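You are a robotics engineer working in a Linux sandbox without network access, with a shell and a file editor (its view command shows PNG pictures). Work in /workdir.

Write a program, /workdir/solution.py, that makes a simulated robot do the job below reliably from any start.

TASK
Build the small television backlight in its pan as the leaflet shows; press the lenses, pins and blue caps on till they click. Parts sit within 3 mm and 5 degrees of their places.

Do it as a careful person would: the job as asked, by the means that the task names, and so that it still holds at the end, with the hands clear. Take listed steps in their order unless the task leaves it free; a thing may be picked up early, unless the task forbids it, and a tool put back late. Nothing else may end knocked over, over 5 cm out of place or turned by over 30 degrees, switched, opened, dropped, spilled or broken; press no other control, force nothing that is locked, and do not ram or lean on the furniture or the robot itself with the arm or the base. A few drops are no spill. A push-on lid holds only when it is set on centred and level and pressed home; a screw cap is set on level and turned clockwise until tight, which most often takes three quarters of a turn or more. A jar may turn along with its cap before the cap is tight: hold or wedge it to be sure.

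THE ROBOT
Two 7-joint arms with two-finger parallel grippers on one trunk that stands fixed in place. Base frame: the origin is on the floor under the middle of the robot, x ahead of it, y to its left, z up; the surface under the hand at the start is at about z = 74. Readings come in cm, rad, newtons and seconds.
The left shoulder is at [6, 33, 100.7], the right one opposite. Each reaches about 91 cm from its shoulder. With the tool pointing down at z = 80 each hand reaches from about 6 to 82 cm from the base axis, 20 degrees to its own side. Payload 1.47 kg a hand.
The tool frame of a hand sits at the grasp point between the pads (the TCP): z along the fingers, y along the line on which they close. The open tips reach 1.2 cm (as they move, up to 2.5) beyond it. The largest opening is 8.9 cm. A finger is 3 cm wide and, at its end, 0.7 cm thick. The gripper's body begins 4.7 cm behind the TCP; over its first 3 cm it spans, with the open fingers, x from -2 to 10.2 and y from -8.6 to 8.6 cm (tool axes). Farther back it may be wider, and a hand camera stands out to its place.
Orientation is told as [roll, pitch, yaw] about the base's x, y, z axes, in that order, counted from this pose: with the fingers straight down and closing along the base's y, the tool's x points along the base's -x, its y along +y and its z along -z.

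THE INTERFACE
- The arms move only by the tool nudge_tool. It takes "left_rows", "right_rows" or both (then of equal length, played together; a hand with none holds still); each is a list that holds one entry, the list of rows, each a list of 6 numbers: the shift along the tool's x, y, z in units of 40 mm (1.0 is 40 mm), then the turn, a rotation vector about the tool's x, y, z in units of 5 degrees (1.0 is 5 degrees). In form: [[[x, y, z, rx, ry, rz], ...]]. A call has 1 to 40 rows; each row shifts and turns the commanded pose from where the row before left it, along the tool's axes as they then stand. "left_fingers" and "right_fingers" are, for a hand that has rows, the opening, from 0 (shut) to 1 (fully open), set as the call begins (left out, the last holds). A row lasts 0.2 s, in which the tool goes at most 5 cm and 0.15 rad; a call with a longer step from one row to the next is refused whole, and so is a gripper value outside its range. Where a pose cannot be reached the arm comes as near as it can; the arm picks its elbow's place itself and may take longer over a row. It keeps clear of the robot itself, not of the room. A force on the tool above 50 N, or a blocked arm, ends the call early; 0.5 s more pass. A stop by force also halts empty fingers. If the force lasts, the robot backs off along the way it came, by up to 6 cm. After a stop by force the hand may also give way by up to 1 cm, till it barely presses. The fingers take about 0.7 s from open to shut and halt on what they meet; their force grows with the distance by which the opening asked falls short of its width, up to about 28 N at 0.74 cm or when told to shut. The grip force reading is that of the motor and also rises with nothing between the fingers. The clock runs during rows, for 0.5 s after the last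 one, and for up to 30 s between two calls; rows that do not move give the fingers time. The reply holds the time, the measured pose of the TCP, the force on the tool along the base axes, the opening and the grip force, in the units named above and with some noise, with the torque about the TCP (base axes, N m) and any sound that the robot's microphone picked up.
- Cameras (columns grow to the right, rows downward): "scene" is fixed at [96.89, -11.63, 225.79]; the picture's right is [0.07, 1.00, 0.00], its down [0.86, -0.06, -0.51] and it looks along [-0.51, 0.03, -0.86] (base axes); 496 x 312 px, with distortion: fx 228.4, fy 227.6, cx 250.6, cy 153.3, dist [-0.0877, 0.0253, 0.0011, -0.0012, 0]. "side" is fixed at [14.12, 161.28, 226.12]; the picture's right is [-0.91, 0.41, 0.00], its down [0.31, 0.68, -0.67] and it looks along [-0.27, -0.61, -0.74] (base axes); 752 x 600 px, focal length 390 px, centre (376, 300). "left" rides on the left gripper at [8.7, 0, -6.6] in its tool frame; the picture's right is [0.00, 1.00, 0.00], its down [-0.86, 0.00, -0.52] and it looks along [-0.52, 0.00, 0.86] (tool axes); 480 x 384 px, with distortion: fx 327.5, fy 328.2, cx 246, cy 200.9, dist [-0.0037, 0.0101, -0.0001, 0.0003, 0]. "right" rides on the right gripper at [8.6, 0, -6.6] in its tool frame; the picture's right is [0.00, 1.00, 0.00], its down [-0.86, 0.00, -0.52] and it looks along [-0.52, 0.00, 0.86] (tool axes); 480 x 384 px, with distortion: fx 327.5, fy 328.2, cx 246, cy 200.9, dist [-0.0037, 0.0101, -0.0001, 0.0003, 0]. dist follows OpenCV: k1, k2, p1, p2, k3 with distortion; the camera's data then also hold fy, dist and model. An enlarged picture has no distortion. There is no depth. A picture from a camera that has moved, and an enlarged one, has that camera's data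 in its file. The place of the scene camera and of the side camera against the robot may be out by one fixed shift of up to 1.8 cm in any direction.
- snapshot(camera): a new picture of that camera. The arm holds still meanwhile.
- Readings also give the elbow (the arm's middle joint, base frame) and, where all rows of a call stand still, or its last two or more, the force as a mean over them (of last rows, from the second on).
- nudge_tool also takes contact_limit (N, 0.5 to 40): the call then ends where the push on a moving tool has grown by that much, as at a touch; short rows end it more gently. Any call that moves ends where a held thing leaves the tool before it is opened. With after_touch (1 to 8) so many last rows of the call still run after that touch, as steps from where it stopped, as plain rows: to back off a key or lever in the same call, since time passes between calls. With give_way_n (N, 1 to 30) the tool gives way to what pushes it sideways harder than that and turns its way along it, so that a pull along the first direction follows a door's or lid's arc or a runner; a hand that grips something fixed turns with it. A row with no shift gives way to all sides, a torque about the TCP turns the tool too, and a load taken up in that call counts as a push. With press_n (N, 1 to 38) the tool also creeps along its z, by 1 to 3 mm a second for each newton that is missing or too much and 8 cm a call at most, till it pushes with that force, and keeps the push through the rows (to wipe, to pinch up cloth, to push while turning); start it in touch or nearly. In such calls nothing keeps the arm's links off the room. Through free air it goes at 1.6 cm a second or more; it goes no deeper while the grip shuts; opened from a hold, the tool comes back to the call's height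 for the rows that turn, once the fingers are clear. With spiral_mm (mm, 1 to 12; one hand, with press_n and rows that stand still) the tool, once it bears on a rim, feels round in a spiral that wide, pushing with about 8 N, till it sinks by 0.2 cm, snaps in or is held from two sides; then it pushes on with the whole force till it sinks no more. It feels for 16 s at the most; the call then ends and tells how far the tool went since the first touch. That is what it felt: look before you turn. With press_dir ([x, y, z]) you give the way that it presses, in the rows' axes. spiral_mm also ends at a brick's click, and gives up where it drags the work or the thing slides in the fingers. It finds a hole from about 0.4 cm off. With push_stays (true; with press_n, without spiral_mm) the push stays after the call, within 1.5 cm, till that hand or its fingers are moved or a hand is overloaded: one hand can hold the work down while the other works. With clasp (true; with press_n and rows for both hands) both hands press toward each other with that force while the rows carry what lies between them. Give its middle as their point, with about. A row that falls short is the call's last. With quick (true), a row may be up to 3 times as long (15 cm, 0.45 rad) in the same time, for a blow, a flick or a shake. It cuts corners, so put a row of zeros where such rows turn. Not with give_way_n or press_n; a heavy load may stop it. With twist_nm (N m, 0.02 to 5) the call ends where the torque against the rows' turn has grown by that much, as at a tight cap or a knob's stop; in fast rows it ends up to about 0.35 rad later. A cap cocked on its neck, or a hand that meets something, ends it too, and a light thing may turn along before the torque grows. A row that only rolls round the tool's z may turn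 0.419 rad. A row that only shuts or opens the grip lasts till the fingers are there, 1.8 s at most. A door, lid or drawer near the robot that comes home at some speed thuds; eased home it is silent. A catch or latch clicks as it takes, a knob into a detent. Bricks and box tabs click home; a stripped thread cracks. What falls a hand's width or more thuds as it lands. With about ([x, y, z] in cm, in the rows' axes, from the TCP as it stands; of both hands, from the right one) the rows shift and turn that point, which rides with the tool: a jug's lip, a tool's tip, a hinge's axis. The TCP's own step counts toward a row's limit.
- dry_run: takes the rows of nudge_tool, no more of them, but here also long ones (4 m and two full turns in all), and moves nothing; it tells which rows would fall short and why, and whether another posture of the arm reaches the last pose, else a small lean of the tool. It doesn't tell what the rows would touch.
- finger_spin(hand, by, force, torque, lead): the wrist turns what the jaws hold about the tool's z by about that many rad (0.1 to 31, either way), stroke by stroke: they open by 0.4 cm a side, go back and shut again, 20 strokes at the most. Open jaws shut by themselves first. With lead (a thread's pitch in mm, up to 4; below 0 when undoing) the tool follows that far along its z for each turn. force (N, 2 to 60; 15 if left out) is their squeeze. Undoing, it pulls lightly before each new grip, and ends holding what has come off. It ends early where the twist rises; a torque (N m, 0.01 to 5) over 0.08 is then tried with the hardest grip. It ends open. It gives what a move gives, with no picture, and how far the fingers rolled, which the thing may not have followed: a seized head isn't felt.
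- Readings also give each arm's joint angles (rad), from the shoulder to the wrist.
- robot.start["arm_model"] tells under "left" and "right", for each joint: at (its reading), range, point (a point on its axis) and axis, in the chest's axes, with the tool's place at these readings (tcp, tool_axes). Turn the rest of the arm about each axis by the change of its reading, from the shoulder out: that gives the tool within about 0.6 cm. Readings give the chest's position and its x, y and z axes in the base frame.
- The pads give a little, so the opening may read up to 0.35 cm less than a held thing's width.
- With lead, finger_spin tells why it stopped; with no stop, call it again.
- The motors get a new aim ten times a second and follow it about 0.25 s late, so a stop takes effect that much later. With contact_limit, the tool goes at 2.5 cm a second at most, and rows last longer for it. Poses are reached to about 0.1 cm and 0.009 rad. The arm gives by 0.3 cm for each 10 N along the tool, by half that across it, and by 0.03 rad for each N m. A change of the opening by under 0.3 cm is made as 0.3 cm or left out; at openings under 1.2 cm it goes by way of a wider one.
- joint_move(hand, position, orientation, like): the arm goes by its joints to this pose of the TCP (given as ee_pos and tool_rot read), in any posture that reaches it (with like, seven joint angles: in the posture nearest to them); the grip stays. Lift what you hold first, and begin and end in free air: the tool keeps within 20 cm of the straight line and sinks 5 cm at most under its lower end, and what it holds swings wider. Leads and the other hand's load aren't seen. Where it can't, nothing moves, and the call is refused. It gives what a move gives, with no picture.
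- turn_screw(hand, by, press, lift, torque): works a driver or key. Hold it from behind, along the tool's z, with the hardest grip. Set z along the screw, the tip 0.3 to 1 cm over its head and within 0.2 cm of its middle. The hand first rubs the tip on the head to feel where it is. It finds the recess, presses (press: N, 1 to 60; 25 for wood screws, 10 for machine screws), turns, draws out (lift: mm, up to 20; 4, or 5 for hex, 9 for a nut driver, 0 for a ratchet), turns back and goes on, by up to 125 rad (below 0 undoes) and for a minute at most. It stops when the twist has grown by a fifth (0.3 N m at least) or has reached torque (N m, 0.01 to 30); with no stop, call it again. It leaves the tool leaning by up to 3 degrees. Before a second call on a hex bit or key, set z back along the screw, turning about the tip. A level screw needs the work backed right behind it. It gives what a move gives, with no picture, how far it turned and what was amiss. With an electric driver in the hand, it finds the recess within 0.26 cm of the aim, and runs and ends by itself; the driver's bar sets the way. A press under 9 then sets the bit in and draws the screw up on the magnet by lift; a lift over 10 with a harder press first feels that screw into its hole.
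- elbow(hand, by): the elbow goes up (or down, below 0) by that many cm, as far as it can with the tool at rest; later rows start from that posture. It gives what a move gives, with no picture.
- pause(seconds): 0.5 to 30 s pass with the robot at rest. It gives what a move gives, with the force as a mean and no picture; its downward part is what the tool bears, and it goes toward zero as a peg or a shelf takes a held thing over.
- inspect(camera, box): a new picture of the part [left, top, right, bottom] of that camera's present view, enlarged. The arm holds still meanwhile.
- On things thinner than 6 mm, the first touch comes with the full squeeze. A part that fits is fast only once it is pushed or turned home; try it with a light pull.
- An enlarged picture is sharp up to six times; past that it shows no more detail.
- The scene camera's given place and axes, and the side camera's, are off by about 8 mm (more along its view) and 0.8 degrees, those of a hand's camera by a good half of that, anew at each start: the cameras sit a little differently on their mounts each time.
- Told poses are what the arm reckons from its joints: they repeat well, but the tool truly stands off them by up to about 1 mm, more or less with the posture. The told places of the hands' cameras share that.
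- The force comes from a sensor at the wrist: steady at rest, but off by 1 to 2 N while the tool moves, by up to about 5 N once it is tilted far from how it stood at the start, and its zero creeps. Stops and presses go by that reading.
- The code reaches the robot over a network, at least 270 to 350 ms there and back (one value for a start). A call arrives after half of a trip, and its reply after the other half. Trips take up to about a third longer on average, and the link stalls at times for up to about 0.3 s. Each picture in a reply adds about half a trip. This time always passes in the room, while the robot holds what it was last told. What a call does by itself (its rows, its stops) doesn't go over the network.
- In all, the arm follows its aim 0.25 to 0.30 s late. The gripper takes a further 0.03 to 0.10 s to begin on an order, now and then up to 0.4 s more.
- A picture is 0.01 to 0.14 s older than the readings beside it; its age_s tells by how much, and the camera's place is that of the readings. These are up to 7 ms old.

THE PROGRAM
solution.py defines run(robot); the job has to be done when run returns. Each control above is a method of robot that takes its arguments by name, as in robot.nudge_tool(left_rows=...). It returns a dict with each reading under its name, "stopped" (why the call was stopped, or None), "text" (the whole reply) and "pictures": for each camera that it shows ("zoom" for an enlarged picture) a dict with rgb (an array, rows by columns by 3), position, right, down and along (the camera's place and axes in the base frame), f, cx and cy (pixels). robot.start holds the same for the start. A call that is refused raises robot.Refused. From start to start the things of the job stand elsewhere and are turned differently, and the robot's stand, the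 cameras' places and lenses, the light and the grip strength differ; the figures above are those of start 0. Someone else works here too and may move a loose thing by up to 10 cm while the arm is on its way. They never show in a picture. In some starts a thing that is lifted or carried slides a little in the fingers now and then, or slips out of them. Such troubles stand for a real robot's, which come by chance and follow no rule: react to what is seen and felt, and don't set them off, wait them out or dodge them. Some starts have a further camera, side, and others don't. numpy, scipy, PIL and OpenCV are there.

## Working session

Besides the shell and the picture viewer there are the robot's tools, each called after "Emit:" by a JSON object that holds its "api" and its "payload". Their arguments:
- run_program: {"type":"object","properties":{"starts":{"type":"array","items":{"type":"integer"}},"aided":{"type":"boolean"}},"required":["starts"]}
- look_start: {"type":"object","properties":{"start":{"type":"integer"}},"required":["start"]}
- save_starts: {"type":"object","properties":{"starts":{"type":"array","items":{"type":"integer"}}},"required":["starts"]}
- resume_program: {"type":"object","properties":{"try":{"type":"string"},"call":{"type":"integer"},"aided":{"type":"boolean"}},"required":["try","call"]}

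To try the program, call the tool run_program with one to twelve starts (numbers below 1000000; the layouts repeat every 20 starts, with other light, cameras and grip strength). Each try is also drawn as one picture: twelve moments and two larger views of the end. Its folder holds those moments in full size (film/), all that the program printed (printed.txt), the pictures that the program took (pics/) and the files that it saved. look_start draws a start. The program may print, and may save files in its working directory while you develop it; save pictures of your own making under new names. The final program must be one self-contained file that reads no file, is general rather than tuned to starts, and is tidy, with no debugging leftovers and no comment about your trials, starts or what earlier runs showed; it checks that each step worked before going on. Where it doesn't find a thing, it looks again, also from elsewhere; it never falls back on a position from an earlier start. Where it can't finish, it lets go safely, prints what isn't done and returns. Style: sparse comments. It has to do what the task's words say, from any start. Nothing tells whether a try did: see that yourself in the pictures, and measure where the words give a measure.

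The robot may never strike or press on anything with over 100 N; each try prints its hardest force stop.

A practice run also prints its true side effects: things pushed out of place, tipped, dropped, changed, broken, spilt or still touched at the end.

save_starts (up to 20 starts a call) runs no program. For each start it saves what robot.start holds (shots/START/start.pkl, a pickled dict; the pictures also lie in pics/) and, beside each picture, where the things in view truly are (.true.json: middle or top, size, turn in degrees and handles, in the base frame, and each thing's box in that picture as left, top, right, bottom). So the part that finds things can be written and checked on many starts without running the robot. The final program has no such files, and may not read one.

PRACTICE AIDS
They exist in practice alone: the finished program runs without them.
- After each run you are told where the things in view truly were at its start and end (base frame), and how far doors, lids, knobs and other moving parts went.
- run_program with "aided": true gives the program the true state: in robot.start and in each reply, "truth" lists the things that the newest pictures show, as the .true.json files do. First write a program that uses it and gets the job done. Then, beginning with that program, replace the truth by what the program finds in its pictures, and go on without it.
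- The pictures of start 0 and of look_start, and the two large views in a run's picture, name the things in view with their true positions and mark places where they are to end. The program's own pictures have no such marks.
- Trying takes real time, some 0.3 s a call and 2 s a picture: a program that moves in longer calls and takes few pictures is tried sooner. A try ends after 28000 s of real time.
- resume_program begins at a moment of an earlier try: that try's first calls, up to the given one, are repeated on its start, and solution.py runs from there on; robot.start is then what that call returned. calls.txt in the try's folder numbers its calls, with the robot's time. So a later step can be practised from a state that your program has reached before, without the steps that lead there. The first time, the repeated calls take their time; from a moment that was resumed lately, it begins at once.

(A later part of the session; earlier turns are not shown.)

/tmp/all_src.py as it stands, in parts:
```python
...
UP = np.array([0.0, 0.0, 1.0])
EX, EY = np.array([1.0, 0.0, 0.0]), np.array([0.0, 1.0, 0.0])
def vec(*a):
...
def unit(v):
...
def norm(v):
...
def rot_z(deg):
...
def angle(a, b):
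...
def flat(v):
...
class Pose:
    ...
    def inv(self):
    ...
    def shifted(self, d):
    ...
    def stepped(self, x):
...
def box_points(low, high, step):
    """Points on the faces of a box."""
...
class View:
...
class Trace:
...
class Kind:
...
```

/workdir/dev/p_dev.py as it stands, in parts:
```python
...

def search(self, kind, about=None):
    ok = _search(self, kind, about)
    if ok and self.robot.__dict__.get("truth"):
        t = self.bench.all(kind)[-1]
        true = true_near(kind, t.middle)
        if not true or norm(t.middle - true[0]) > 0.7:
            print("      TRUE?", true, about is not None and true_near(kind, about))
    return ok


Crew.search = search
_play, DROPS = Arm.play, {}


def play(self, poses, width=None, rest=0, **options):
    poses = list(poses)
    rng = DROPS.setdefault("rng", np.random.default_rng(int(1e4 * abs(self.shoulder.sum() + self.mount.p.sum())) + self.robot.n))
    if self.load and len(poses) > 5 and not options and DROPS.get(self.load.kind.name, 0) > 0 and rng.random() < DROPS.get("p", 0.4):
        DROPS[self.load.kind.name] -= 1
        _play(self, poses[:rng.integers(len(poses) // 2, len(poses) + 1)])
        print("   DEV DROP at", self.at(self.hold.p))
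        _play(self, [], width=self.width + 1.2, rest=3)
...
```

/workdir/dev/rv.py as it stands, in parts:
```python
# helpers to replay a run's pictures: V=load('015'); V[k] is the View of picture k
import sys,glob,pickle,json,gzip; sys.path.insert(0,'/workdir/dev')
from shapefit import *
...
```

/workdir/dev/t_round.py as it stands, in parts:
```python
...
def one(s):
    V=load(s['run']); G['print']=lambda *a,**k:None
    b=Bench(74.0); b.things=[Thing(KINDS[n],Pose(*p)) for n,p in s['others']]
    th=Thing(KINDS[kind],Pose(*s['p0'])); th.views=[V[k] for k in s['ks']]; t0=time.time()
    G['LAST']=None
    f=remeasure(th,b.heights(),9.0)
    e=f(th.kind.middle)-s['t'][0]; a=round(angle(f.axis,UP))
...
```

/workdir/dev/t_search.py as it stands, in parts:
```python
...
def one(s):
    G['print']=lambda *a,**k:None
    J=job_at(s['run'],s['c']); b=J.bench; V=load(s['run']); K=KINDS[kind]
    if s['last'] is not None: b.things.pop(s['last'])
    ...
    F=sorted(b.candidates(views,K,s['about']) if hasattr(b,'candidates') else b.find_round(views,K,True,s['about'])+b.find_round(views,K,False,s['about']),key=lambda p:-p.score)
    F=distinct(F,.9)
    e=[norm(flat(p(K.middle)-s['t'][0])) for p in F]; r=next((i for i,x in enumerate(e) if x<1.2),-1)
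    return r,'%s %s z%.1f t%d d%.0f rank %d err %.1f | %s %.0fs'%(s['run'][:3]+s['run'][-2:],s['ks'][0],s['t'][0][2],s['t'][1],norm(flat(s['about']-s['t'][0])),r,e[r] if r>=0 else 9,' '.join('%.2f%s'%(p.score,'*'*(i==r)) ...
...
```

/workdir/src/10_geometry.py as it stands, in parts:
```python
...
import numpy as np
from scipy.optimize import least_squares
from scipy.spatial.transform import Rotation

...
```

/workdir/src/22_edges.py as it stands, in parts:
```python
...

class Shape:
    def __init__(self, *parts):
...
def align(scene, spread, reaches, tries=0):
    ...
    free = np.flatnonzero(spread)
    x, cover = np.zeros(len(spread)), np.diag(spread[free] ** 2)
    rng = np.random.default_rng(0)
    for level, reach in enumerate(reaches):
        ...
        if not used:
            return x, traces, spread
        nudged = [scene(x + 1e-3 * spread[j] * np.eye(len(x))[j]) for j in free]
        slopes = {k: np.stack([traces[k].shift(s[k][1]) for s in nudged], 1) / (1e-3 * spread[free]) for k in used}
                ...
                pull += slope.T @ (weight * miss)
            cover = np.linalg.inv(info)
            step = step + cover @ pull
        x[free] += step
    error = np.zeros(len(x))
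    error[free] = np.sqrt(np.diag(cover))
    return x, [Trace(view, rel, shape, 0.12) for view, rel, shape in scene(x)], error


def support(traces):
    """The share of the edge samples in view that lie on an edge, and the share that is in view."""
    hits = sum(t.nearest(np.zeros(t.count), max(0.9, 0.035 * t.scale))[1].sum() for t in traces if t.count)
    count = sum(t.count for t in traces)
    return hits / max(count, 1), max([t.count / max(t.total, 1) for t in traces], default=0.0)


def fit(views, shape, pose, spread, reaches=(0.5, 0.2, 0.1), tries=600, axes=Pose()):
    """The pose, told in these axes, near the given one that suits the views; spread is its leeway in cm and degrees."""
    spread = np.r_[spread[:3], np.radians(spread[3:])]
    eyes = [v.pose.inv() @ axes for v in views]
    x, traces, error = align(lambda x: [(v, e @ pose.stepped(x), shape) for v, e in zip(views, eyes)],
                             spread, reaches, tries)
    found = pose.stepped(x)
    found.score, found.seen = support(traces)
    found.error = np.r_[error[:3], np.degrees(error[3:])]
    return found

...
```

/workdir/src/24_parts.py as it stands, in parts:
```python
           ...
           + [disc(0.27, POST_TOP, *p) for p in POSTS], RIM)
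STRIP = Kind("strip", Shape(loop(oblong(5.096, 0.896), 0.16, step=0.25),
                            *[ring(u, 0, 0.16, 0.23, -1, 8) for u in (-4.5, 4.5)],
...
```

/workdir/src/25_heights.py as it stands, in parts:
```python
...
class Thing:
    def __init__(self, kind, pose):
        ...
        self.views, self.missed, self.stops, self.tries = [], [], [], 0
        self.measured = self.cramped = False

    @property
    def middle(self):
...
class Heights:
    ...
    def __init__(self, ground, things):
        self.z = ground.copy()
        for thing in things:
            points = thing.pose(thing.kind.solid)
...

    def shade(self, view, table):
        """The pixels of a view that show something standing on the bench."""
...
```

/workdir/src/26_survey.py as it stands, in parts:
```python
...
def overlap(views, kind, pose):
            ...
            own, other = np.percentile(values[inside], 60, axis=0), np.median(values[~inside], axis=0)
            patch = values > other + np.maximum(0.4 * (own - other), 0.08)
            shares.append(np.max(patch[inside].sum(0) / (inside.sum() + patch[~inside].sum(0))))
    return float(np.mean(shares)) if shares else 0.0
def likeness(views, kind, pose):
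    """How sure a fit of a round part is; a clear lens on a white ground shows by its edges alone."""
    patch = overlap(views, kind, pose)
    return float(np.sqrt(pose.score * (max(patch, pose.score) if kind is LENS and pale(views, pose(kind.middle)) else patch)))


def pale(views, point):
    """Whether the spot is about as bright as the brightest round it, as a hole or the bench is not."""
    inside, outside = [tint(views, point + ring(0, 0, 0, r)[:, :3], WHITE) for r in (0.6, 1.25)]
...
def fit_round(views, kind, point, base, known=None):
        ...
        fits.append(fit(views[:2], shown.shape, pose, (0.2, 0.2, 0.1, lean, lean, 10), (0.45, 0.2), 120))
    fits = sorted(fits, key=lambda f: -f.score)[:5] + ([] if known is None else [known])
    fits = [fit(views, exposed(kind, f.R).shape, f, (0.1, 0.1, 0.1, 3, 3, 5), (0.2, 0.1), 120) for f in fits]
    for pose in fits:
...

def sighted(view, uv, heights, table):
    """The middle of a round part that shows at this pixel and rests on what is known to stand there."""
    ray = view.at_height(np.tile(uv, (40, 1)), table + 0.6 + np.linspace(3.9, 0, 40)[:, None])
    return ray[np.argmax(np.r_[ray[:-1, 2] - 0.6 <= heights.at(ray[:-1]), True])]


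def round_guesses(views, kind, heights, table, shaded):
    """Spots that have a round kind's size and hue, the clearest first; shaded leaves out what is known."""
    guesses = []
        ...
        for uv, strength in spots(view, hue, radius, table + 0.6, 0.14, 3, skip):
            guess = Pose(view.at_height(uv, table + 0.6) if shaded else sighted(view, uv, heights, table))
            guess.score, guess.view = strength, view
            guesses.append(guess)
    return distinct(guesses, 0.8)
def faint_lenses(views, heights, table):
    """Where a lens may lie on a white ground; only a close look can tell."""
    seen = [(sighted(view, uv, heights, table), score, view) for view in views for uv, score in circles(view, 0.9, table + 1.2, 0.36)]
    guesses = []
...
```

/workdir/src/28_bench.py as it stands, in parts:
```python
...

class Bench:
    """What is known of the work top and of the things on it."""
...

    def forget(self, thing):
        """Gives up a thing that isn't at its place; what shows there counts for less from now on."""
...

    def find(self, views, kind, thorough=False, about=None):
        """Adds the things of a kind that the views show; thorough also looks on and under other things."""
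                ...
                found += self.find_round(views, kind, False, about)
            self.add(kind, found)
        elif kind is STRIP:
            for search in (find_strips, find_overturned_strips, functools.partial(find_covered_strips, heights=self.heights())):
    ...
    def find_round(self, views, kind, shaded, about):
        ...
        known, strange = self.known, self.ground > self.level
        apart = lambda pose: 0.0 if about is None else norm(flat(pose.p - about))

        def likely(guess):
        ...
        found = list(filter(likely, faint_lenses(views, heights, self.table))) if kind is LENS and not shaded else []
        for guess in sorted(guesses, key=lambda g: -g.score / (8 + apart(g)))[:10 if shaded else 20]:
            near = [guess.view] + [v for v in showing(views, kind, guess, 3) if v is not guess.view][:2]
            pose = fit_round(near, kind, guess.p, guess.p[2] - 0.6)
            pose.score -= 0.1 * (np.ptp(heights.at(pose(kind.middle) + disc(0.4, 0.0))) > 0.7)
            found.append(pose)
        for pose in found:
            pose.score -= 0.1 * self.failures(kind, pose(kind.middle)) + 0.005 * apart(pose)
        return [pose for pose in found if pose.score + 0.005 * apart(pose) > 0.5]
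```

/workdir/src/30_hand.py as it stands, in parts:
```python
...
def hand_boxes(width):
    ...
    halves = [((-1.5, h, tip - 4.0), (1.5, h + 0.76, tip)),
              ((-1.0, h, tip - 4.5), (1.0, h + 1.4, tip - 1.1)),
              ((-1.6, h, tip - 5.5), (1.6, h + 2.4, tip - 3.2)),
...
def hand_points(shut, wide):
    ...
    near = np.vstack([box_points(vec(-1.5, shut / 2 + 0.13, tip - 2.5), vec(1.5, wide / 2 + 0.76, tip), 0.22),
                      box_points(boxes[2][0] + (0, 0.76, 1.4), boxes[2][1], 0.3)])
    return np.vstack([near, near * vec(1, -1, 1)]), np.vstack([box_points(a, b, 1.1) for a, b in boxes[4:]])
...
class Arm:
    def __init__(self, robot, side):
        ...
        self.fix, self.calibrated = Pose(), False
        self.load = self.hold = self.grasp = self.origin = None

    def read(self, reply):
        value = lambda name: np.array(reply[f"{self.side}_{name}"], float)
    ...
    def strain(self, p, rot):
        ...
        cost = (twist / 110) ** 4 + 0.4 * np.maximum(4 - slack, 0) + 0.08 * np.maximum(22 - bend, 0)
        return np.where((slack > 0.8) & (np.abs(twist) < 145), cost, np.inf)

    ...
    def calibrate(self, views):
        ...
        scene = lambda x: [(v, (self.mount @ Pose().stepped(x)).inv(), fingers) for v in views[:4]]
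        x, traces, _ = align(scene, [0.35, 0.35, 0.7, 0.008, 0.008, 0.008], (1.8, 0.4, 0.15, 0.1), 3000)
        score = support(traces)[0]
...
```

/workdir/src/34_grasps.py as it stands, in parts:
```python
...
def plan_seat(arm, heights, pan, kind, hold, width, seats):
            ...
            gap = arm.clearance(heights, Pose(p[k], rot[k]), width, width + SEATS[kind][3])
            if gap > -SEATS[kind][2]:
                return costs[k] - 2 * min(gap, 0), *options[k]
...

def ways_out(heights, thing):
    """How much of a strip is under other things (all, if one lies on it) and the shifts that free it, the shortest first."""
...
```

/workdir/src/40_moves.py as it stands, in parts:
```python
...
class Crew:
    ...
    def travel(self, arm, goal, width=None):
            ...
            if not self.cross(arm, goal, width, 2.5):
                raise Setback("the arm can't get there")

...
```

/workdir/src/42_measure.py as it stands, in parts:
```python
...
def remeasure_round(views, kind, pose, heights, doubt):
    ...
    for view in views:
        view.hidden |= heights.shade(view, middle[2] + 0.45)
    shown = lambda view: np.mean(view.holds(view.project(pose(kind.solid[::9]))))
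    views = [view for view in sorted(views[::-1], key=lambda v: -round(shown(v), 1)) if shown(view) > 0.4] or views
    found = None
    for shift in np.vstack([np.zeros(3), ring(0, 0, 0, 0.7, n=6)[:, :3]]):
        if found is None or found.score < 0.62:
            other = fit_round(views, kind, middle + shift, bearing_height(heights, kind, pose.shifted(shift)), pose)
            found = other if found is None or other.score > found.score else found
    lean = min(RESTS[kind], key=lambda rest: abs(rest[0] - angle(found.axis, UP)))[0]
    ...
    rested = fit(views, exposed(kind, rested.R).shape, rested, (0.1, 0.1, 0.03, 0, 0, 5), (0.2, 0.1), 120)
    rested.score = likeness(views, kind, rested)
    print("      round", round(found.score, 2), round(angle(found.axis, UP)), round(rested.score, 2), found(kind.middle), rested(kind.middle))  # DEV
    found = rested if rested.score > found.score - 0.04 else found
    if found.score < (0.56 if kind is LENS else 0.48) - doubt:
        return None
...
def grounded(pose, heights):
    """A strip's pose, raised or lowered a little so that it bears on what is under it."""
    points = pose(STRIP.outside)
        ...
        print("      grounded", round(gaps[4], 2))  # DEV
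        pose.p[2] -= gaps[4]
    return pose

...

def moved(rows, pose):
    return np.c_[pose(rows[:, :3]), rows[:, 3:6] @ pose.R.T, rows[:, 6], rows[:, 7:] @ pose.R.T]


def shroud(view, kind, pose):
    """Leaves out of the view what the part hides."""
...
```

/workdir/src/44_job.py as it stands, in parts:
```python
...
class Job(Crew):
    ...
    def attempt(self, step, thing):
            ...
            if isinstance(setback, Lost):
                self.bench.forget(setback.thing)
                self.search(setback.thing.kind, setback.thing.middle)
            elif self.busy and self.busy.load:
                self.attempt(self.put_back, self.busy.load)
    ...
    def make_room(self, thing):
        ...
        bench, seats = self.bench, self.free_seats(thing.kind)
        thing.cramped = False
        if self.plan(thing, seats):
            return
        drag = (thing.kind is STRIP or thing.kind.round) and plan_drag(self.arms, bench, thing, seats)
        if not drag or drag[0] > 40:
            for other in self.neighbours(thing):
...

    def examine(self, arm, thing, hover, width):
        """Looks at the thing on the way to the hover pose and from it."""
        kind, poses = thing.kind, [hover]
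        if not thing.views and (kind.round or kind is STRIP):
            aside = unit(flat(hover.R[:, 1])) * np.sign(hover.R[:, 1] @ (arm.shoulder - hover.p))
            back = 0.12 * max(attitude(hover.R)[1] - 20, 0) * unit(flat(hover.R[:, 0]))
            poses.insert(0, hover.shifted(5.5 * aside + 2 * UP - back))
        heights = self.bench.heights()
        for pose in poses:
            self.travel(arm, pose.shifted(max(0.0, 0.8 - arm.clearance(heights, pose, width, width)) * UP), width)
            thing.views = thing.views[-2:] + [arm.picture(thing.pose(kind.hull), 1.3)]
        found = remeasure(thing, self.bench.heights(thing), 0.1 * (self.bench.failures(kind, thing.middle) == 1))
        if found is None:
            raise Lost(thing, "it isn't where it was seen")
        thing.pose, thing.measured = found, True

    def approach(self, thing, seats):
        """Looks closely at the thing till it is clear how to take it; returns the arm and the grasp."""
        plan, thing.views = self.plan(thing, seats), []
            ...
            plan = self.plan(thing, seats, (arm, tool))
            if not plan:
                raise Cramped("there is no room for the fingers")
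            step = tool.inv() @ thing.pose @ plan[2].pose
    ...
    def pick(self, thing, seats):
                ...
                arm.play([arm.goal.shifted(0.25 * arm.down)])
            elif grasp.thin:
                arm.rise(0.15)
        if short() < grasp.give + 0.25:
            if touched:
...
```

```bash
cd /workdir && cp -r src /tmp/src_030 && cat > /tmp/e1.py <<'EOF'
import sys; sys.path.insert(0,'/workdir/dev')
from ed import *
sub('10','from scipy.optimize import least_squares\n','')
# 1
sub('42','''    """A strip's pose, raised or lowered a little so that it bears on what is under it."""''','''    """A strip's pose, lowered a little so that it bears on what is under it."""''')
sub('42','        pose.p[2] -= gaps[4]\n','        pose.p[2] -= max(gaps[4], min(0.0, points[:, 2].min() - heights.z.min()))\n')
sub('44','''            elif grasp.thin:
                arm.rise(0.15)
''','')
sub('34','if gap > -SEATS[kind][2]:','if gap > -SEATS[kind][2] - 0.07 * (kind is STRIP):')
# 2
sub('28','''    def forget(self, thing):''','''    def pinning(self, thing):
        """The loose frame, if it lies on the strip or against it."""
        frames = self.loose(FRAME) if thing.kind is STRIP else []
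        return next((t for t in frames if Heights(self.level, [t]).gap(thing.pose(STRIP.solid)) < -0.4), None)

    def forget(self, thing):''')
sub('44','''        thing.cramped = False
        if self.plan(thing, seats):
''','''        thing.cramped = False
        if bench.pinning(thing) and thing.tries < 5:
            return self.move_aside(bench.pinning(thing), [thing])
        if self.plan(thing, seats):
''')
sub('44','''            if not plan:
                raise Cramped''','''            if not plan or self.bench.pinning(thing) and thing.tries < 4:
                raise Cramped''')
# 3
sub('26','''            patch = values > other + np.maximum(0.4 * (own - other), 0.08)
''','''            patch = (values > other + np.maximum(0.4 * (own - other), 0.08)) & (kind is not CAP or own[0] > 0.65)
''')
# 8
sub('30','(1.0, h + 1.4, tip - 1.1)','(1.0, h + 1.3, tip - 1.1)')
sub('30','''                      box_points(boxes[2][0] + (0, 0.76, 1.4), boxes[2][1], 0.3)])''','''                      box_points(boxes[2][0] + (0, 0.76, 1.4), boxes[2][1], 0.3),
                      box_points(vec(-0.4, wide / 2 + 0.76, tip - 1.1), vec(0.4, wide / 2 + 1.2, tip - 0.75), 0.3)])''')
# 10
sub('30','''        return np.where((slack > 0.8)''','''        for pose in self.unreached:
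            cost += 8 * np.exp(-np.linalg.norm(p - pose.p, axis=1) / 25 - np.linalg.norm(rot - pose.R, axis=(1, 2)) ** 2)
        return np.where((slack > 0.8)''')
sub('30','''        self.load = self.hold = self.grasp = self.origin = None
''','''        self.load = self.hold = self.grasp = self.origin = None
        self.unreached = []
''')
sub('40','''                raise Setback("the arm can't get there")''','''                arm.unreached.append(goal)
                raise Setback("the arm can't get there")''')
# 4
cut('22','def support(traces):','def fit(views','''def support(traces):
    """The share of the edge samples in view that lie on an edge: of all, and of those that run the worst three of six ways."""
    seen = [t for t in traces if t.count]
    if not seen:
        return 0.0, 0.0
    hits = np.concatenate([t.nearest(np.zeros(t.count), max(0.9, 0.035 * t.scale))[1] for t in seen])
    ways = np.floor(np.concatenate([np.arctan2(t.normal[:, 1], t.normal[:, 0]) for t in seen]) * 6 / np.pi).astype(int) % 6
    shares = (np.bincount(ways, hits, 6) + 0.5) / (np.bincount(ways, minlength=6) + 2)
    return float(hits.mean()), float(np.sort(shares)[:3].mean())


''')
sub('22','''    x, traces, error = align(lambda x: [(v, e @ pose.stepped(x), shape) for v, e in zip(views, eyes)],
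                             spread, reaches, tries)
    found = pose.stepped(x)
    found.score, found.seen = support(traces)
    found.error = np.r_[error[:3], np.degrees(error[3:])]
''','''    x, traces = align(lambda x: [(v, e @ pose.stepped(x), shape) for v, e in zip(views, eyes)], spread, reaches, tries)
    found = pose.stepped(x)
    found.score, found.all_round = support(traces)
    found.seen = max([t.count / max(t.total, 1) for t in traces], default=0.0)
''')
sub('22','''    x, cover = np.zeros(len(spread)), np.diag(spread[free] ** 2)
''','''    x = np.zeros(len(spread))
''')
sub('22','            return x, traces, spread\n','            return x, traces\n')
sub('22','''            cover = np.linalg.inv(info)
            step = step + cover @ pull
''','''            step = step + np.linalg.solve(info, pull)
''')
sub('22','''    error = np.zeros(len(x))
    error[free] = np.sqrt(np.diag(cover))
    return x, [Trace(view, rel, shape, 0.12) for view, rel, shape in scene(x)], error
''','''    return x, [Trace(view, rel, shape, 0.12) for view, rel, shape in scene(x)]
''')
sub('30','x, traces, _ = align(','x, traces = align(')
sub('26','''    patch = overlap(views, kind, pose)
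    return float(np.sqrt(pose.score * (max(patch, pose.score) if kind is LENS and pale(views, pose(kind.middle)) else patch)))
''','''    patch = overlap(views, kind, pose)
    if kind is not LENS:
        return float(np.sqrt(pose.score * patch))
    edges = 0.2 + 0.85 * pose.all_round
    return edges if pale(views, pose(kind.middle)) else float(np.sqrt(edges * min(edges, patch)))
''')
sub('26','''    fits = sorted(fits, key=lambda f: -f.score)[:5] + ([] if known is None else [known])
''','''    fits = sorted(fits[1:-1], key=lambda f: -f.score * f.seen ** 0.5)[:5] + [fits[0], fits[-1]] + ([] if known is None else [known])
''')
EOF
python3 /tmp/e1.py && grep -n "\.error\|\.seen" src/*.py dev/*.py | head; cat dev/shapefit.py | head -12; cat dev/rv.py | head -30
```

```text
src/22_edges.py:142:    found.seen = max([t.count / max(t.total, 1) for t in traces], default=0.0)
src/26_survey.py:65:    return sorted([pose for pose in found if pose.score > 0.5 and pose.seen > 0.4], key=lambda pose: -pose.score)[:1]
src/26_survey.py:281:    fits = sorted(fits[1:-1], key=lambda f: -f.score * f.seen ** 0.5)[:5] + [fits[0], fits[-1]] + ([] if known is None else [known])
dev/t_feat.py:35:        fits=sorted(fits[1:-1],key=lambda f:-f.score*f.seen**.5)[:6]+[fits[0],fits[-1]]
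dev/t_feat.py:39:            res.append(dict(pose=(f.p,f.R),good=s['pos'] and abs(a-s['t'][1])<14 and norm(e)<.45,near=s['pos'] and norm(e)<.45,lean=a,score=f.score,seen=f.seen,ov=overlap(views,kind,f),pale=pale(views,f(kind.middle)),F=feats(views,kind,f),sink=heights.gap(f(kind.solid[::5]))))
import sys; sys.path.insert(0,'/workdir/dev')
from data import *; from draw import *
globals().update(src())
np.set_printoptions(precision=3,suppress=True,linewidth=190)
def shapefit(groups, make, p0, sp, reaches=(0.3,0.15,0.08,0.08), verbose=True):
    """groups: list of dict(views, pose, pspread, fspread); make(p)->rows (same count for all p). Joint Gauss-Newton."""
    p=np.array(p0,float); sp=np.array(sp,float); n=len(p)
    for g in groups: g.setdefault('x',np.zeros(12))
    for reach in reaches:
        H=np.diag(1/np.maximum(sp,1e-6)**2); b=-H@(p-p0); back=[]
        rows=make(p); dP=[(make(p+1e-4*np.eye(n)[j])[:,:3]-rows[:,:3])/1e-4 for j in range(n)]
        for g in groups:
# helpers to replay a run's pictures: V=load('015'); V[k] is the View of picture k
import sys,glob,pickle,json,gzip; sys.path.insert(0,'/workdir/dev')
from shapefit import *
def load(run):
    d=glob.glob(f'/workdir/runs/{run}*')[0]
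    fs=[f for f in sorted(glob.glob(d+'/pics/*.png'),key=lambda f:int(f.split('/')[-1].split('_')[0])) if '/000_' not in f]
    class L(dict):
        def __missing__(s,k):
            _,side,pose,tool,f,c,dist,width=[c for c in cams if c[0]==k][0][:8]
            last=[c for c in cams if c[1]==side][-1]; P=Pose(*tool)@Pose(*last[3]).inv()@Pose(*last[2]); pose=(P.p,P.R); R=pose[1]
            v=View(dict(rgb=cv2.imread(fs[k-1-skip])[...,::-1],f=f[0],fy=f[1],cx=c[0]+.5,cy=c[1]+.5,dist=dist,position=pose[0],right=R[:,0],down=R[:,1],along=R[:,2]))
            v.tool=Pose(*tool); v.width=width; v.side=side
            for low,high in hand_boxes(width)[:8]: v.cover(v.tool(box_points(low-.02,high+.02,9.0)))
            s[k]=v; return v
    cams=pickle.load(open(d+'/cams.pkl','rb')); skip=cams[-1][0]-len(fs)
    o=L(); o.dir=d; o.n=cams[-1][0]; return o
def sheet(run,ks,cols=3,scale=1.0,out='/workdir/out/m.png'):
    V=load(run); ims=[]
    for k in ks:
        im=cv2.resize(V[k].rgb,None,fx=scale,fy=scale,interpolation=cv2.INTER_AREA if scale<1 else cv2.INTER_CUBIC); cv2.putText(im,str(k),(4,16),0,.55,(255,0,0),2); ims.append(im)
    save(out,ims,cols)
if __name__=='__main__':
    a=sys.argv; ks=[]
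    for t in a[4:]: ks+=list(range(int(t.split('-')[0]),int(t.split('-')[-1])+1))
    sheet(a[1],ks,int(a[2]),float(a[3]))
```

```bash
cd /workdir && cat > /tmp/e2.py <<'EOF'
import sys; sys.path.insert(0,'/workdir/dev')
from ed import *
# moved() goes to the edges file
cut('42','def moved(rows, pose):','def shroud','')
sub('22','class Shape:','''def moved(rows, pose):
    return np.c_[pose(rows[:, :3]), rows[:, 3:6] @ pose.R.T, rows[:, 6], rows[:, 7:] @ pose.R.T]


class Shape:''')
sub('24','''STRIP = Kind("strip"''','''PAN_CREASES = np.vstack([loop(oblong(10, 6), FLOOR), loop(oblong(11.27, 7.27), 0)] + [ring(u, v, SOCKET, 0.58) for u, v in SOCKETS])
STRIP = Kind("strip"''')
sub('25','''        self.z = ground.copy()
''','''        self.z, self.things = ground.copy(), things
''')
sub('25','''    def shade(self, view, table):''','''    def in_sight(self, points, eye):
        """The share of the points that nothing hides from the eye."""
        ways = (eye - points) / (eye[2] - points[:, 2:])
        trail = points[:, None] + ways[:, None] * np.arange(0.3, 4.6, 0.15)[:, None]
        return float(np.mean(np.all(trail[..., 2] > self.at(trail), axis=1)))

    def without_edges(self, view):
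        """The view, less the edges that belong to the known things."""
        view = copy.copy(view)
        view.hidden = view.hidden.copy()
        for thing in self.things:
            rows = thing.kind.shape.edges(thing.pose.inv()(view.pose.p))
            rows = moved(np.vstack([rows, PAN_CREASES]) if thing.kind is PAN else rows, thing.pose)
            rows = rows[view.holds(view.project(rows[:, :3]), -40) & ((rows[:, :3] - view.pose.p) @ view.pose.axis > 5)]
            if len(rows):
                width = max(1, round(0.24 * view.f[0] / np.median(np.linalg.norm(rows[:, :3] - view.pose.p, axis=1))))
                ends = np.stack([view.project(rows[:, :3] + half * rows[:, 3:6]) for half in (-0.17, 0.17)], 1)
                cv2.polylines(view.hidden, np.round(ends).astype(np.int32), False, 1, width)
        return view

    def shade(self, view, table):''')
sub('25','''            rows = rows[view.holds(view.project(rows[:, :3]), -40) & ((rows[:, :3] - view.pose.p) @ view.pose.axis > 5)]
''','''            rows = rows[unit(rows[:, :3] - view.pose.p) @ view.pose.axis > 0.6]
''')
sub('25','''        self.measured = self.cramped = False
''','''        self.measured = self.cramped = False
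        self.lost_at = None
''')
sub('42','''        view.hidden |= heights.shade(view, middle[2] + 0.45)
    shown = lambda view: np.mean(view.holds(view.project(pose(kind.solid[::9]))))
    views = [view for view in sorted(views[::-1], key=lambda v: -round(shown(v), 1)) if shown(view) > 0.4] or views
    found = None
    for shift in np.vstack([np.zeros(3), ring(0, 0, 0, 0.7, n=6)[:, :3]]):
        if found is None or found.score < 0.62:
''','''        view.hidden |= heights.shade(view, middle[2] + 0.45)
    shown = lambda view: np.mean(view.holds(view.project(pose(kind.solid[::9]))))
    views = [view for view in sorted(views[::-1], key=lambda v: -round(shown(v), 1)) if shown(view) > 0.4] or views
    views = [heights.without_edges(view) if kind is LENS else view for view in views]
    found = None
    for shift in np.vstack([np.zeros(3), ring(0, 0, 0, 0.7, n=6)[:, :3], ring(0, 0, 0, 1.5, n=8)[:, :3]]):
        if found is None or found.score < (0.62 if norm(shift) < 1 else 0.52):
''')
sub('42','(0.56 if kind is LENS else 0.48) - doubt','(0.5 - 0.4 * doubt if kind is LENS else 0.48 - doubt)')
cut('26','def sighted(','def round_guesses','''def sighted(view, uv, heights, table):
    """The middles that a round part may have if it shows at this pixel and rests on what is known to stand there."""
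    ray = view.at_height(np.tile(uv, (40, 1)), table + 0.6 + np.linspace(3.9, 0, 40)[:, None])
    borne = np.r_[False, ray[:-1, 2] - 0.6 <= heights.at(ray[:-1]), True]
    return ray[borne[1:] & ~borne[:-1]]


''')
sub('26','''            guess = Pose(view.at_height(uv, table + 0.6) if shaded else sighted(view, uv, heights, table))
            guess.score, guess.view = strength, view
''','''            places = [view.at_height(uv, table + 0.6)] if shaded else sighted(view, uv, heights, table)
            guess = Pose(places[-1])
            guess.score, guess.view, guess.places = strength, view, places
''')
sub('26','(sighted(view, uv, heights, table), score, view)','(sighted(view, uv, heights, table)[-1], score, view)')
sub('28','''        for guess in sorted(guesses, key=lambda g: -g.score / (8 + apart(g)))[:10 if shaded else 20]:
            near = [guess.view] + [v for v in showing(views, kind, guess, 3) if v is not guess.view][:2]
            pose = fit_round(near, kind, guess.p, guess.p[2] - 0.6)
            pose.score -= 0.1 * (np.ptp(heights.at(pose(kind.middle) + disc(0.4, 0.0))) > 0.7)
            found.append(pose)
''','''        cleared = functools.lru_cache(None)(lambda view: heights.without_edges(view) if kind is LENS and CLEAR else view)
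        for guess in sorted(guesses, key=lambda g: -g.score / (8 + apart(g)))[:10 if shaded else 20]:
            near = [guess.view] + [v for v in showing(views, kind, guess, 3) if v is not guess.view][:2]
            fits = [fit_round([cleared(view) for view in near], kind, p, p[2] - 0.6) for p in guess.places]
            for pose in fits:
                pose.score -= 0.1 * (np.ptp(heights.at(pose(kind.middle) + disc(0.4, 0.0))) > 0.7)
            found.append(max(fits, key=lambda pose: pose.score))
''')
sub('28','class Bench:','CLEAR = True\n\n\nclass Bench:')
EOF
python3 /tmp/e2.py && cd dev && (OMP_NUM_THREADS=1 timeout 560 python3 t_round.py lens "02[5-9]*" 2>&1 | tail -45)
```

```text
BAD 02588 [83, 84] d0.2 z74.8 t180 -> 0 [ 0.1  0.  -0. ] 0.68 1s
BAD 02783 [108, 109] d0.2 z74.8 t0 -> 17 [-0.1  0.   0.4] 0.61 10s
BAD 02782 [67, 68] d2.3 z74.8 t180 -> 104 [-2.4 -0.2  2.5] 0.46 13s
BAD 02771 [63, 64] d0.1 z74.8 t0 -> 135 [-0.2 -1.4  0.4] 0.45 8s
neg 02763 [131, 132] d1.8 z75.3 t0 -> 14 [ 0.1 -0.   0.1] 0.64 9s
neg 02765 [97, 98] d1.5 z75.3 t0 -> 123 [-1.7 -0.3  0.1] 0.55 5s
neg 02763 [136, 137] d1.6 z75.3 t0 -> 0 [ 0.1 -0.1 -0. ] 0.53 12s
neg 02771 [95, 96] d5.3 z75.3 t0 -> 95 [-3.8  4.3  2.3] 0.53 15s
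neg 02763 [102, 103] d6.4 z75.3 t0 -> 80 [6.6 0.4 0.4] 0.52 14s
neg 02771 [97, 98] d5.2 z75.3 t0 -> 101 [-2.6  3.7  2.2] 0.49 17s
neg 02765 [102, 103, 104] d4.0 z75.3 t90 -> 81 [1.4 2.3 0.4] 0.49 15s
neg 02789 [172, 173] d8.8 z75.3 t0 -> 92 [ 6.2 -6.4 -0.3] 0.48 14s
neg 02765 [103, 104, 105] d1.6 z75.3 t0 -> 90 [-1.2  0.5  0.3] 0.47 13s
neg 02763 [156, 157] d5.2 z75.3 t0 -> 95 [-3.7 -3.2  2.2] 0.46 18s
neg 02789 [150, 151] d1.7 z75.3 t0 -> 139 [ 1.6 -0.8  0.1] 0.45 14s
neg 02763 [146, 147] d8.8 z75.3 t0 -> 85 [ 8.4 -3.9  2.5] 0.44 15s
neg 02763 [141, 142] d5.1 z75.3 t0 -> 74 [-2.5 -3.2  2.6] 0.44 18s
neg 02771 [73, 74] d5.2 z75.3 t0 -> 58 [-2.5 -4.1  2. ] 0.43 15s
neg 02789 [178, 179] d9.4 z75.0 t160 -> 108 [ 4.5 -7.1  1.6] 0.43 19s
neg 02763 [124, 125] d15.5 z75.3 t0 -> 90 [15.2 -3.8 -0.4] 0.42 21s
neg 02783 [115, 116] d3.3 z75.3 t0 -> 98 [-2.1  0.4 -0.2] 0.42 17s
neg 02763 [112, 113] d17.5 z75.3 t0 -> 90 [15.4 -9.7 -0.4] 0.42 19s
ok 02767 [100, 101, 102] d0.2 z74.4 t0 -> 0 [-0.1 -0.1 -0.1] 0.65 2s
ok 02588 [75, 76] d0.1 z75.3 t90 -> 90 [ 0.   0.  -0.1] 0.62 1s
ok 02789 [162, 163] d0.3 z75.0 t160 -> 160 [-0.1 -0.   0.1] 0.61 7s
ok 02588 [92, 93] d1.5 z75.3 t90 -> 90 [ 0.   0.1 -0.1] 0.56 14s
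ok 02773 [66, 67, 68] d0.3 z74.9 t170 -> 170 [-0.1 -0.2 -0.1] 0.55 9s
ok 02765 [82, 83] d0.8 z75.3 t77 -> 90 [-0.  -0.  -0.1] 0.53 8s
ok 02783 [141, 142, 143] d0.1 z74.8 t0 -> 0 [-0.  -0.1 -0.1] 0.51 16s
ok 55 [0.51 0.63 0.8  0.87 0.89]
BAD 4 [0.45 0.46 0.54 0.66 0.68]
neg 42 [0.22 0.31 0.41 0.51 0.64]
```

```bash
cd /workdir && cat > /tmp/e3.py <<'EOF'
import sys; sys.path.insert(0,'/workdir/dev')
from ed import *
sub('26','''def pale(views, point):''','''def unlikely(heights, middle):
    """By how much less a round part is believed in here: astride an edge, on a ledge or inside a fitted one."""
    astride = np.ptp(heights.at(middle + disc(0.4, 0.0))) > 0.7
    perched = np.mean(heights.at(middle + disc(1.0, 0.0)) < middle[2] - 2.2) > 0.1
    inside = any(t.kind.round and t.seat is not None and norm(t.middle - middle) < 1.0 for t in heights.things)
    return 0.08 * (astride or perched) + 0.5 * inside


def pale(views, point):''')
sub('28','''                pose.score -= 0.1 * (np.ptp(heights.at(pose(kind.middle) + disc(0.4, 0.0))) > 0.7)
''','''                pose.score -= unlikely(heights, pose(kind.middle))
''')
sub('42','''            found = other if found is None''','''            other.score -= unlikely(heights, other(kind.middle)) * (kind is LENS)
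            found = other if found is None''')
sub('42','''    rested.score = likeness(views, kind, rested)
''','''    rested.score = likeness(views, kind, rested) - unlikely(heights, rested(kind.middle)) * (kind is LENS)
''')
# line of sight
cut('44','    def examine(self','    def approach','''    def examine(self, arm, thing, hover, width):
        """Looks at the thing on the way to the hover pose and from it, or from where nothing hides it."""
        kind, poses, heights = thing.kind, [hover], self.bench.heights()
        if not thing.views and (kind.round or kind is STRIP):
            aside = unit(flat(hover.R[:, 1])) * np.sign(hover.R[:, 1] @ (arm.shoulder - hover.p))
            back = 0.12 * max(attitude(hover.R)[1] - 20, 0) * unit(flat(hover.R[:, 0]))
            poses.insert(0, hover.shifted(5.5 * aside + 2 * UP - back))
        others = self.bench.heights(thing)
        for pose in open_views(arm, others, thing, poses) if kind.round else poses:
            self.travel(arm, pose.shifted(max(0.0, 0.8 - arm.clearance(heights, pose, width, width)) * UP), width)
            margin = 1.3 if thing.measured or thing.lost_at is None else 2.0
            thing.views = thing.views[-2:] + [arm.picture(thing.pose(kind.hull), margin)]
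        found = remeasure(thing, others, 0.1 * (self.bench.failures(kind, thing.middle) == 1))
        if found is None:
            raise Lost(thing, "it isn't where it was seen")
        thing.pose, thing.measured = found, True

''')
sub('34','''def ways_out(heights, thing):''','''def open_views(arm, heights, thing, poses):
    """Those of the tool poses from which a round part is in plain sight, made up to two views by other ones."""
    middle = thing.middle
    points = middle + ring(0, 0, 0.2, 0.6)[:, :3]
    eye = lambda pose: pose(arm.eye.p)
    sight = lambda pose: heights.in_sight(points, eye(pose))
    poses = [pose for pose in poses if sight(pose) > 0.7]
    spare = [arm.facing(middle, arm.bearing(middle) + az, tilt, 17) for az in (0, -35, 35, -70, 70) for tilt in (31, 18, 44, 5, 55)]
    while len(poses) + len(thing.views) < 2:
        eyes = [eye(pose) for pose in poses] + [view.pose.p for view in thing.views]
        novelty = lambda pose: min([25.0] + [angle(eye(pose) - middle, other - middle) for other in eyes])
        costs = arm.strain(*stack(spare)) + [-10 * sight(p) - novelty(p) / 6 + angle(eye(p) - middle, UP) / 40 for p in spare]
        poses.insert(0, spare[np.argmin(costs)])
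    return poses


def ways_out(heights, thing):''')
# search about the place of the loss
sub('44','''                self.bench.forget(setback.thing)
                self.search(setback.thing.kind, setback.thing.middle)
''','''                lost = setback.thing
                self.bench.forget(lost)
                self.search(lost.kind, lost.middle if lost.measured or lost.lost_at is None else lost.lost_at)
''')
cut('40','    def search(self',None,'''    def search(self, kind, about=None):
        """Looks for parts of this kind, first about a point and then all over the bench; returns whether any turned up."""
        bench, views, known = self.bench, [], len(self.bench.all(kind))
        nearby, misled = [], 0
        if about is not None:
            misled = bench.failures(kind, about, 16.0)
            middle = vec(np.clip(about[0], 48, 80), about[1], 0)
            nearby = [[(middle + rot_z(az + 50 * misled) @ (5.5 * EX))[:2] for az in (120, 0, -120)]]
        for sweep in nearby + SWEEPS:
            close = len(sweep) == 3 and kind.round
            fresh = self.overview(sweep, 25 if close else 32)
            views += fresh
            bench.find(views, kind, True, about, 0.5 + 0.035 * misled * close)
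            print("   search", kind.name, [(t.pose.p.round(1), round(t.pose.score, 2)) for t in bench.all(kind)[known:]])  # DEV
            for thing in bench.all(kind)[known:]:
                thing.lost_at = about
            if len(bench.all(kind)) > known:
                bench.chart(fresh)
                return True
        return False
''')
sub('28','def find(self, views, kind, thorough=False, about=None):','def find(self, views, kind, thorough=False, about=None, floor=0.5):')
sub('28','''            self.add(kind, found)
        elif''','''            self.add(kind, [pose for pose in found if pose.score + 0.005 * distance(pose, about) > floor])
        elif''')
sub('28','''        apart = lambda pose: 0.0 if about is None else norm(flat(pose.p - about))
''','')
sub('28','(8 + apart(g))','(8 + distance(g, about))')
sub('28','''+ 0.005 * apart(pose)
        return [pose for pose in found if pose.score + 0.005 * apart(pose) > 0.5]''','''+ 0.005 * distance(pose, about)
        return found''')
sub('28','CLEAR = True\n','''CLEAR = True


def distance(pose, point):
    return 0.0 if point is None else norm(flat(pose.p - point))
''')
sub('dev/t_round.py','''b.things=[Thing(KINDS[n],Pose(*p)) for n,p in s['others']]
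''','''b.things=[Thing(KINDS[n],Pose(*p)) for n,p in s['others']]
    for t in b.all(LENS):
        if any(norm((b.pan.pose@q).p-t.pose.p)<.3 for q in SEATS[LENS][0]): t.seat=Pose()
''')
sub('dev/t_search.py',"    G['print']=lambda *a,**k:None\n","    G['print']=lambda *a,**k:None; G['CLEAR']=len(sys.argv)<4\n")
sub('dev/t_search.py',"    F=distinct(F,.9)\n","    F=[p for p in distinct(F,.9) if p.score+.005*distance(p,s['about'])>.45]\n")
EOF
python3 /tmp/e3.py && cd dev && (OMP_NUM_THREADS=1 timeout 570 python3 t_search.py lens "02[57]*" 2>&1 | tail -45)
```

```text
02580 44 z74.4 t180 d6 rank -1 err 9.0 | 0.59 22s
02580 55 z74.4 t180 d1 rank 0 err 0.2 | 0.69* 10s
02580 61 z74.4 t180 d1 rank 0 err 0.1 | 0.81* 0.38 24s
02584 61 z74.4 t180 d5 rank -1 err 9.0 | 0.56 17s
02584 67 z74.4 t180 d3 rank 0 err 0.2 | 0.78* 0.45 0.36 12s
02584 83 z74.4 t180 d12 rank -1 err 9.0 | 0.65 0.37 10s
02587 53 z74.4 t180 d10 rank -1 err 9.0 | 0.70 0.55 0.49 0.41 9s
02587 80 z74.4 t180 d5 rank 0 err 0.1 | 0.78* 19s
02588 72 z75.3 t90 d2 rank 0 err 0.1 | 0.76* 24s
02588 80 z74.8 t180 d7 rank 0 err 0.2 | 0.59* 28s
02590 48 z74.8 t180 d2 rank 0 err 0.1 | 0.53* 0.41 22s
02592 38 z74.4 t180 d1 rank 0 err 0.1 | 0.81* 15s
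02763 88 z74.5 t0 d1 rank 0 err 0.3 | 0.60* 20s
02763 99 z74.8 t30 d5 rank 0 err 0.1 | 0.56* 11s
02765 46 z75.3 t77 d1 rank 0 err 0.5 | 0.64* 26s
02765 57 z74.4 t0 d11 rank -1 err 9.0 | 0.70 26s
02765 63 z75.2 t0 d7 rank -1 err 9.0 | 0.75 0.48 0.38 10s
02765 69 z75.2 t0 d7 rank 0 err 0.3 | 0.64* 12s
02765 131 z74.8 t180 d8 rank 1 err 0.1 | 0.60 0.59* 0.51 0.51 0.39 27s
02767 56 z74.9 t90 d13 rank 0 err 0.1 | 0.69* 0.44 15s
02767 80 z74.4 t180 d7 rank 0 err 0.2 | 0.73* 0.47 9s
02771 50 z74.8 t0 d0 rank 0 err 0.1 | 0.68* 0.55 0.48 0.43 23s
02773 53 z74.9 t170 d3 rank 0 err 0.4 | 0.57* 24s
02778 81 z75.0 t145 d6 rank 0 err 0.3 | 0.52* 25s
02778 97 z75.2 t0 d0 rank 0 err 0.1 | 0.68* 0.48 12s
02782 41 z74.8 t180 d2 rank -1 err 9.0 | 0.56 0.50 14s
02783 94 z74.8 t0 d0 rank 0 err 0.0 | 0.66* 24s
02783 100 z74.8 t0 d0 rank 0 err 0.2 | 0.68* 26s
02789 94 z75.3 t90 d4 rank -1 err 9.0 |  28s
02789 159 z75.0 t160 d2 rank 0 err 0.1 | 0.56* 0.41 0.40 20s
30 [21, 1, 0, 0, 8]
```

```bash
cd /workdir/dev && cat > t_s1.py <<'EOF'
from t_search import *
import t_search
ims=[]
for s in searches('02[57]*','lens'):
    if (s['run'][-2:],s['ks'][0]) not in [('82',41),('89',94),('65',57),('65',63),('87',53),('84',83)]: continue
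    J=job_at(s['run'],s['c']); b=J.bench; V=load(s['run'])
    if s['last'] is not None: b.things.pop(s['last'])
    views=[V[k] for k in s['ks']]
    F=sorted(b.find_round(views,LENS,True,s['about'])+b.find_round(views,LENS,False,s['about']),key=lambda p:-p.score)
    print(s['run'],s['ks'],s['t'],[(p(LENS.middle).round(1).tolist(),round(p.score,2),round(angle(p.axis,UP))) for p in F[:3]], [(p(LENS.middle).round(1).tolist(),round(p.score,2),round(angle(p.axis,UP))) for p in F if norm(flat(p.p-s['t'][0]))<2.5])
    for v in views: ims.append(crop(v,s['t'][0],4,200))
save('/workdir/out/m.png',ims,6)
EOF
OMP_NUM_THREADS=1 python3 t_s1.py
```

```text
025_start84 [83, 84, 85] ([49.5, -2.5, 74.4], 180, 53.0) [([59.8, -6.3, 74.4], 0.65, 0), ([59.7, -6.1, 75.0], np.float64(0.58), 24), ([59.7, -6.1, 75.0], np.float64(0.58), 24)] []
025_start87 [53, 54, 55] ([62.5, -15.2, 74.4], 180, 20.0) [([62.8, -5.1, 74.4], np.float64(0.7), 177), ([62.8, -5.1, 74.4], np.float64(0.7), 178), ([62.8, -5.1, 74.4], 0.68, 0)] []
027_start65 [57, 58, 59] ([62.8, 6.4, 74.4], 0, -164.0) [([63.9, 1.6, 74.2], np.float64(0.7), 1), ([63.9, 1.6, 74.2], np.float64(0.7), 1), ([63.9, 1.5, 74.4], 0.66, 0)] []
027_start65 [63, 64, 65] ([54.7, 6.9, 75.2], 0, -95.0) [([62.6, 6.5, 74.3], np.float64(0.75), 2), ([62.6, 6.5, 74.3], np.float64(0.75), 1), ([62.7, 6.5, 74.4], 0.68, 0)] []
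027_start82 [41, 42, 43] ([66.4, 2.6, 74.8], 180, -129.0) [([64.4, 3.6, 74.7], 0.56, 0), ([65.3, 4.1, 74.7], 0.5, 0), ([64.8, 3.7, 76.5], np.float64(0.4), 30)] [([64.4, 3.6, 74.7], 0.56, 0), ([65.3, 4.1, 74.7], 0.5, 0), ([64.8, 3.7, 76.5], np.float64(0.4), 30)]
027_start89 [94, 95, 96] ([66.4, -11.4, 75.3], 90, 139.0) [([64.1, -25.0, 74.9], np.float64(0.34), 94), ([63.3, -3.6, 77.3], np.float64(0.31), 98), ([72.6, -13.1, 75.5], np.float64(0.3), 93)] []
```

View /workdir/out/m.png

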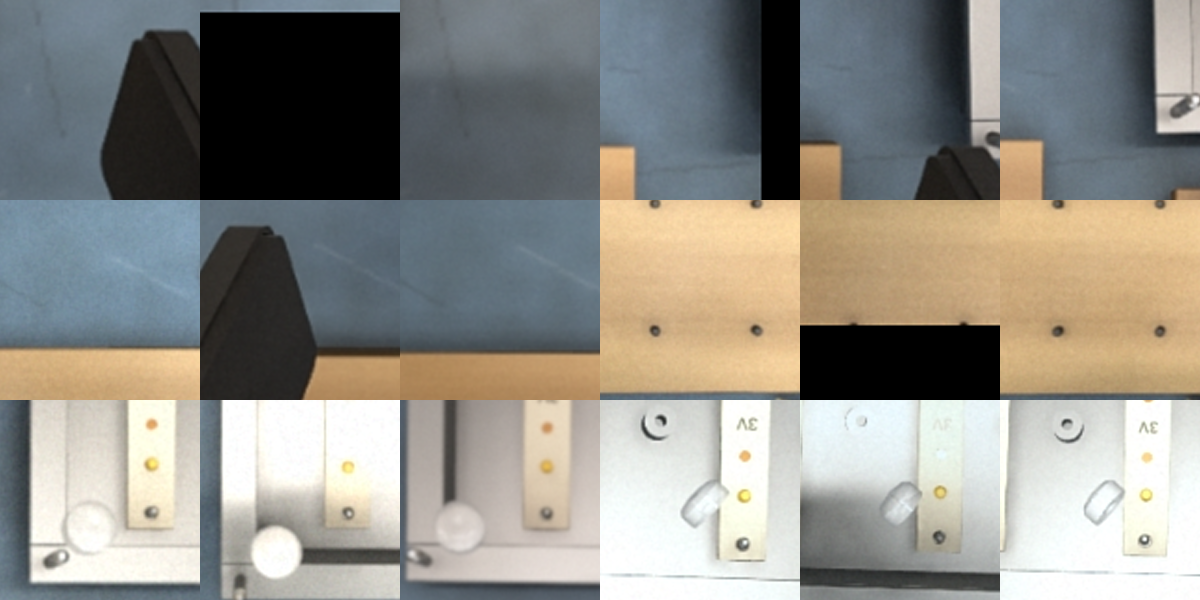

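```bash
cd /workdir/dev && cat > t_s2.py <<'EOF'
from t_search import *
def clutter(view, radius, z, floor,c=3,w=.55):
    r = radius * view.f[0] / norm(view.at_height(view.c, z) - view.pose.p)
    grey = cv2.GaussianBlur(np.log(view.rgb.astype(np.float32) + 30).mean(2), (0, 0), 0.7)
    x, y = [cv2.Sobel(grey, cv2.CV_32F, *d) for d in ((1, 0), (0, 1))]
    size = np.hypot(x, y)
    weight = (cv2.dilate(view.hidden,np.ones((3,3),np.uint8)) == 0) / (size ** 2 + (c * np.median(size) + 0.01) ** 2)
    xx, xy, yy = [cv2.GaussianBlur(a * weight, (0, 0), w * r) for a in (x * x, x * y, y * y)]
    score = (xx + yy) / 2 - np.hypot((xx - yy) / 2, xy)
    return [(vec(j, i), float(score[i, j])) for i, j in peaks(score, int(0.8 * r), 60, floor) if view.holds(vec(j, i), 2)],score
ims=[]
for kind in ('lens','pin'):
  for s in searches('02[2-9]*',kind):
    J=job_at(s['run'],s['c']); b=J.bench; V=load(s['run'])
    if (np.abs(b.pan.pose.inv()(s['t'][0])[:2])>(11.5,7.5)).any(): continue
    if s['last'] is not None: b.things.pop(s['last'])
    H=Heights(b.level,b.things); out=[]
    for k in s['ks']:
        v=H.without_edges(V[k]); P,sc=clutter(v,.9,75.2,.03)
        P=[(sighted(v,uv,H,74)[-1],q) for uv,q in P]; P=[(p,q) for p,q in P if pale([V[k]],p) and tint([V[k]],p[None],WHITE)[0]>4.7 and (np.abs(b.pan.pose.inv()(p)[:2])<(11.5,7.5)).all()]
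        e=[norm(flat(p-s['t'][0])) for p,q in P]; r=next((i for i,x in enumerate(e) if x<1.2),-1)
        out.append('%d/%d e%.1f %.3f top %.3f'%(r,len(P),e[r],P[r][1],P[0][1]) if r>=0 else '-/%d'%len(P))
        if (s['run'][-2:],s['ks'][0])==('89',94): ims+= [np.where(v.hidden[...,None]>0,v.rgb//2,v.rgb), np.repeat(np.clip(sc*1000,0,255).astype(np.uint8)[...,None],3,2)]
    print(kind,s['run'],s['ks'][0],s['t'][1],out)
save('/workdir/out/m.png',ims[:4],2)
EOF
OMP_NUM_THREADS=1 python3 t_s2.py
```

```text
lens 025_start88 72 90 ['1/8 e0.4 0.124 top 0.168', '0/15 e0.7 0.214 top 0.214', '0/6 e0.6 0.162 top 0.162']
lens 025_start88 80 180 ['0/12 e0.1 0.207 top 0.207', '0/11 e0.5 0.123 top 0.123', '0/7 e0.2 0.194 top 0.194']
lens 025_start90 48 180 ['1/4 e0.4 0.060 top 0.079', '0/7 e1.0 0.133 top 0.133', '0/7 e0.5 0.105 top 0.105']
lens 027_start65 46 77 ['1/14 e0.3 0.121 top 0.163', '0/5 e0.4 0.222 top 0.222', '0/10 e0.2 0.096 top 0.096']
lens 027_start65 131 180 ['0/11 e1.0 0.155 top 0.155', '1/10 e0.4 0.285 top 0.295', '1/9 e0.3 0.191 top 0.242']
lens 027_start71 50 0 ['0/11 e0.1 0.191 top 0.191', '0/12 e0.4 0.299 top 0.299', '0/6 e0.5 0.214 top 0.214']
lens 027_start73 53 170 ['0/9 e0.7 0.122 top 0.122', '0/15 e0.8 0.164 top 0.164', '1/6 e0.5 0.060 top 0.068']
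lens 027_start78 81 145 ['1/10 e0.4 0.101 top 0.107', '0/6 e0.5 0.123 top 0.123', '0/9 e0.6 0.139 top 0.139']
lens 027_start82 41 180 ['1/4 e0.2 0.076 top 0.076', '-/4', '3/11 e0.9 0.071 top 0.116']
lens 027_start83 94 0 ['0/5 e0.2 0.094 top 0.094', '0/17 e0.5 0.218 top 0.218', '0/11 e0.4 0.159 top 0.159']
lens 027_start83 100 0 ['1/9 e0.1 0.135 top 0.157', '0/8 e0.3 0.291 top 0.291', '0/8 e0.4 0.110 top 0.110']
lens 027_start89 94 90 ['1/8 e0.6 0.164 top 0.170', '0/5 e0.9 0.206 top 0.206', '0/5 e0.6 0.136 top 0.136']
lens 027_start89 159 160 ['0/7 e0.4 0.086 top 0.086', '0/11 e0.7 0.165 top 0.165', '1/6 e0.5 0.093 top 0.106']
```

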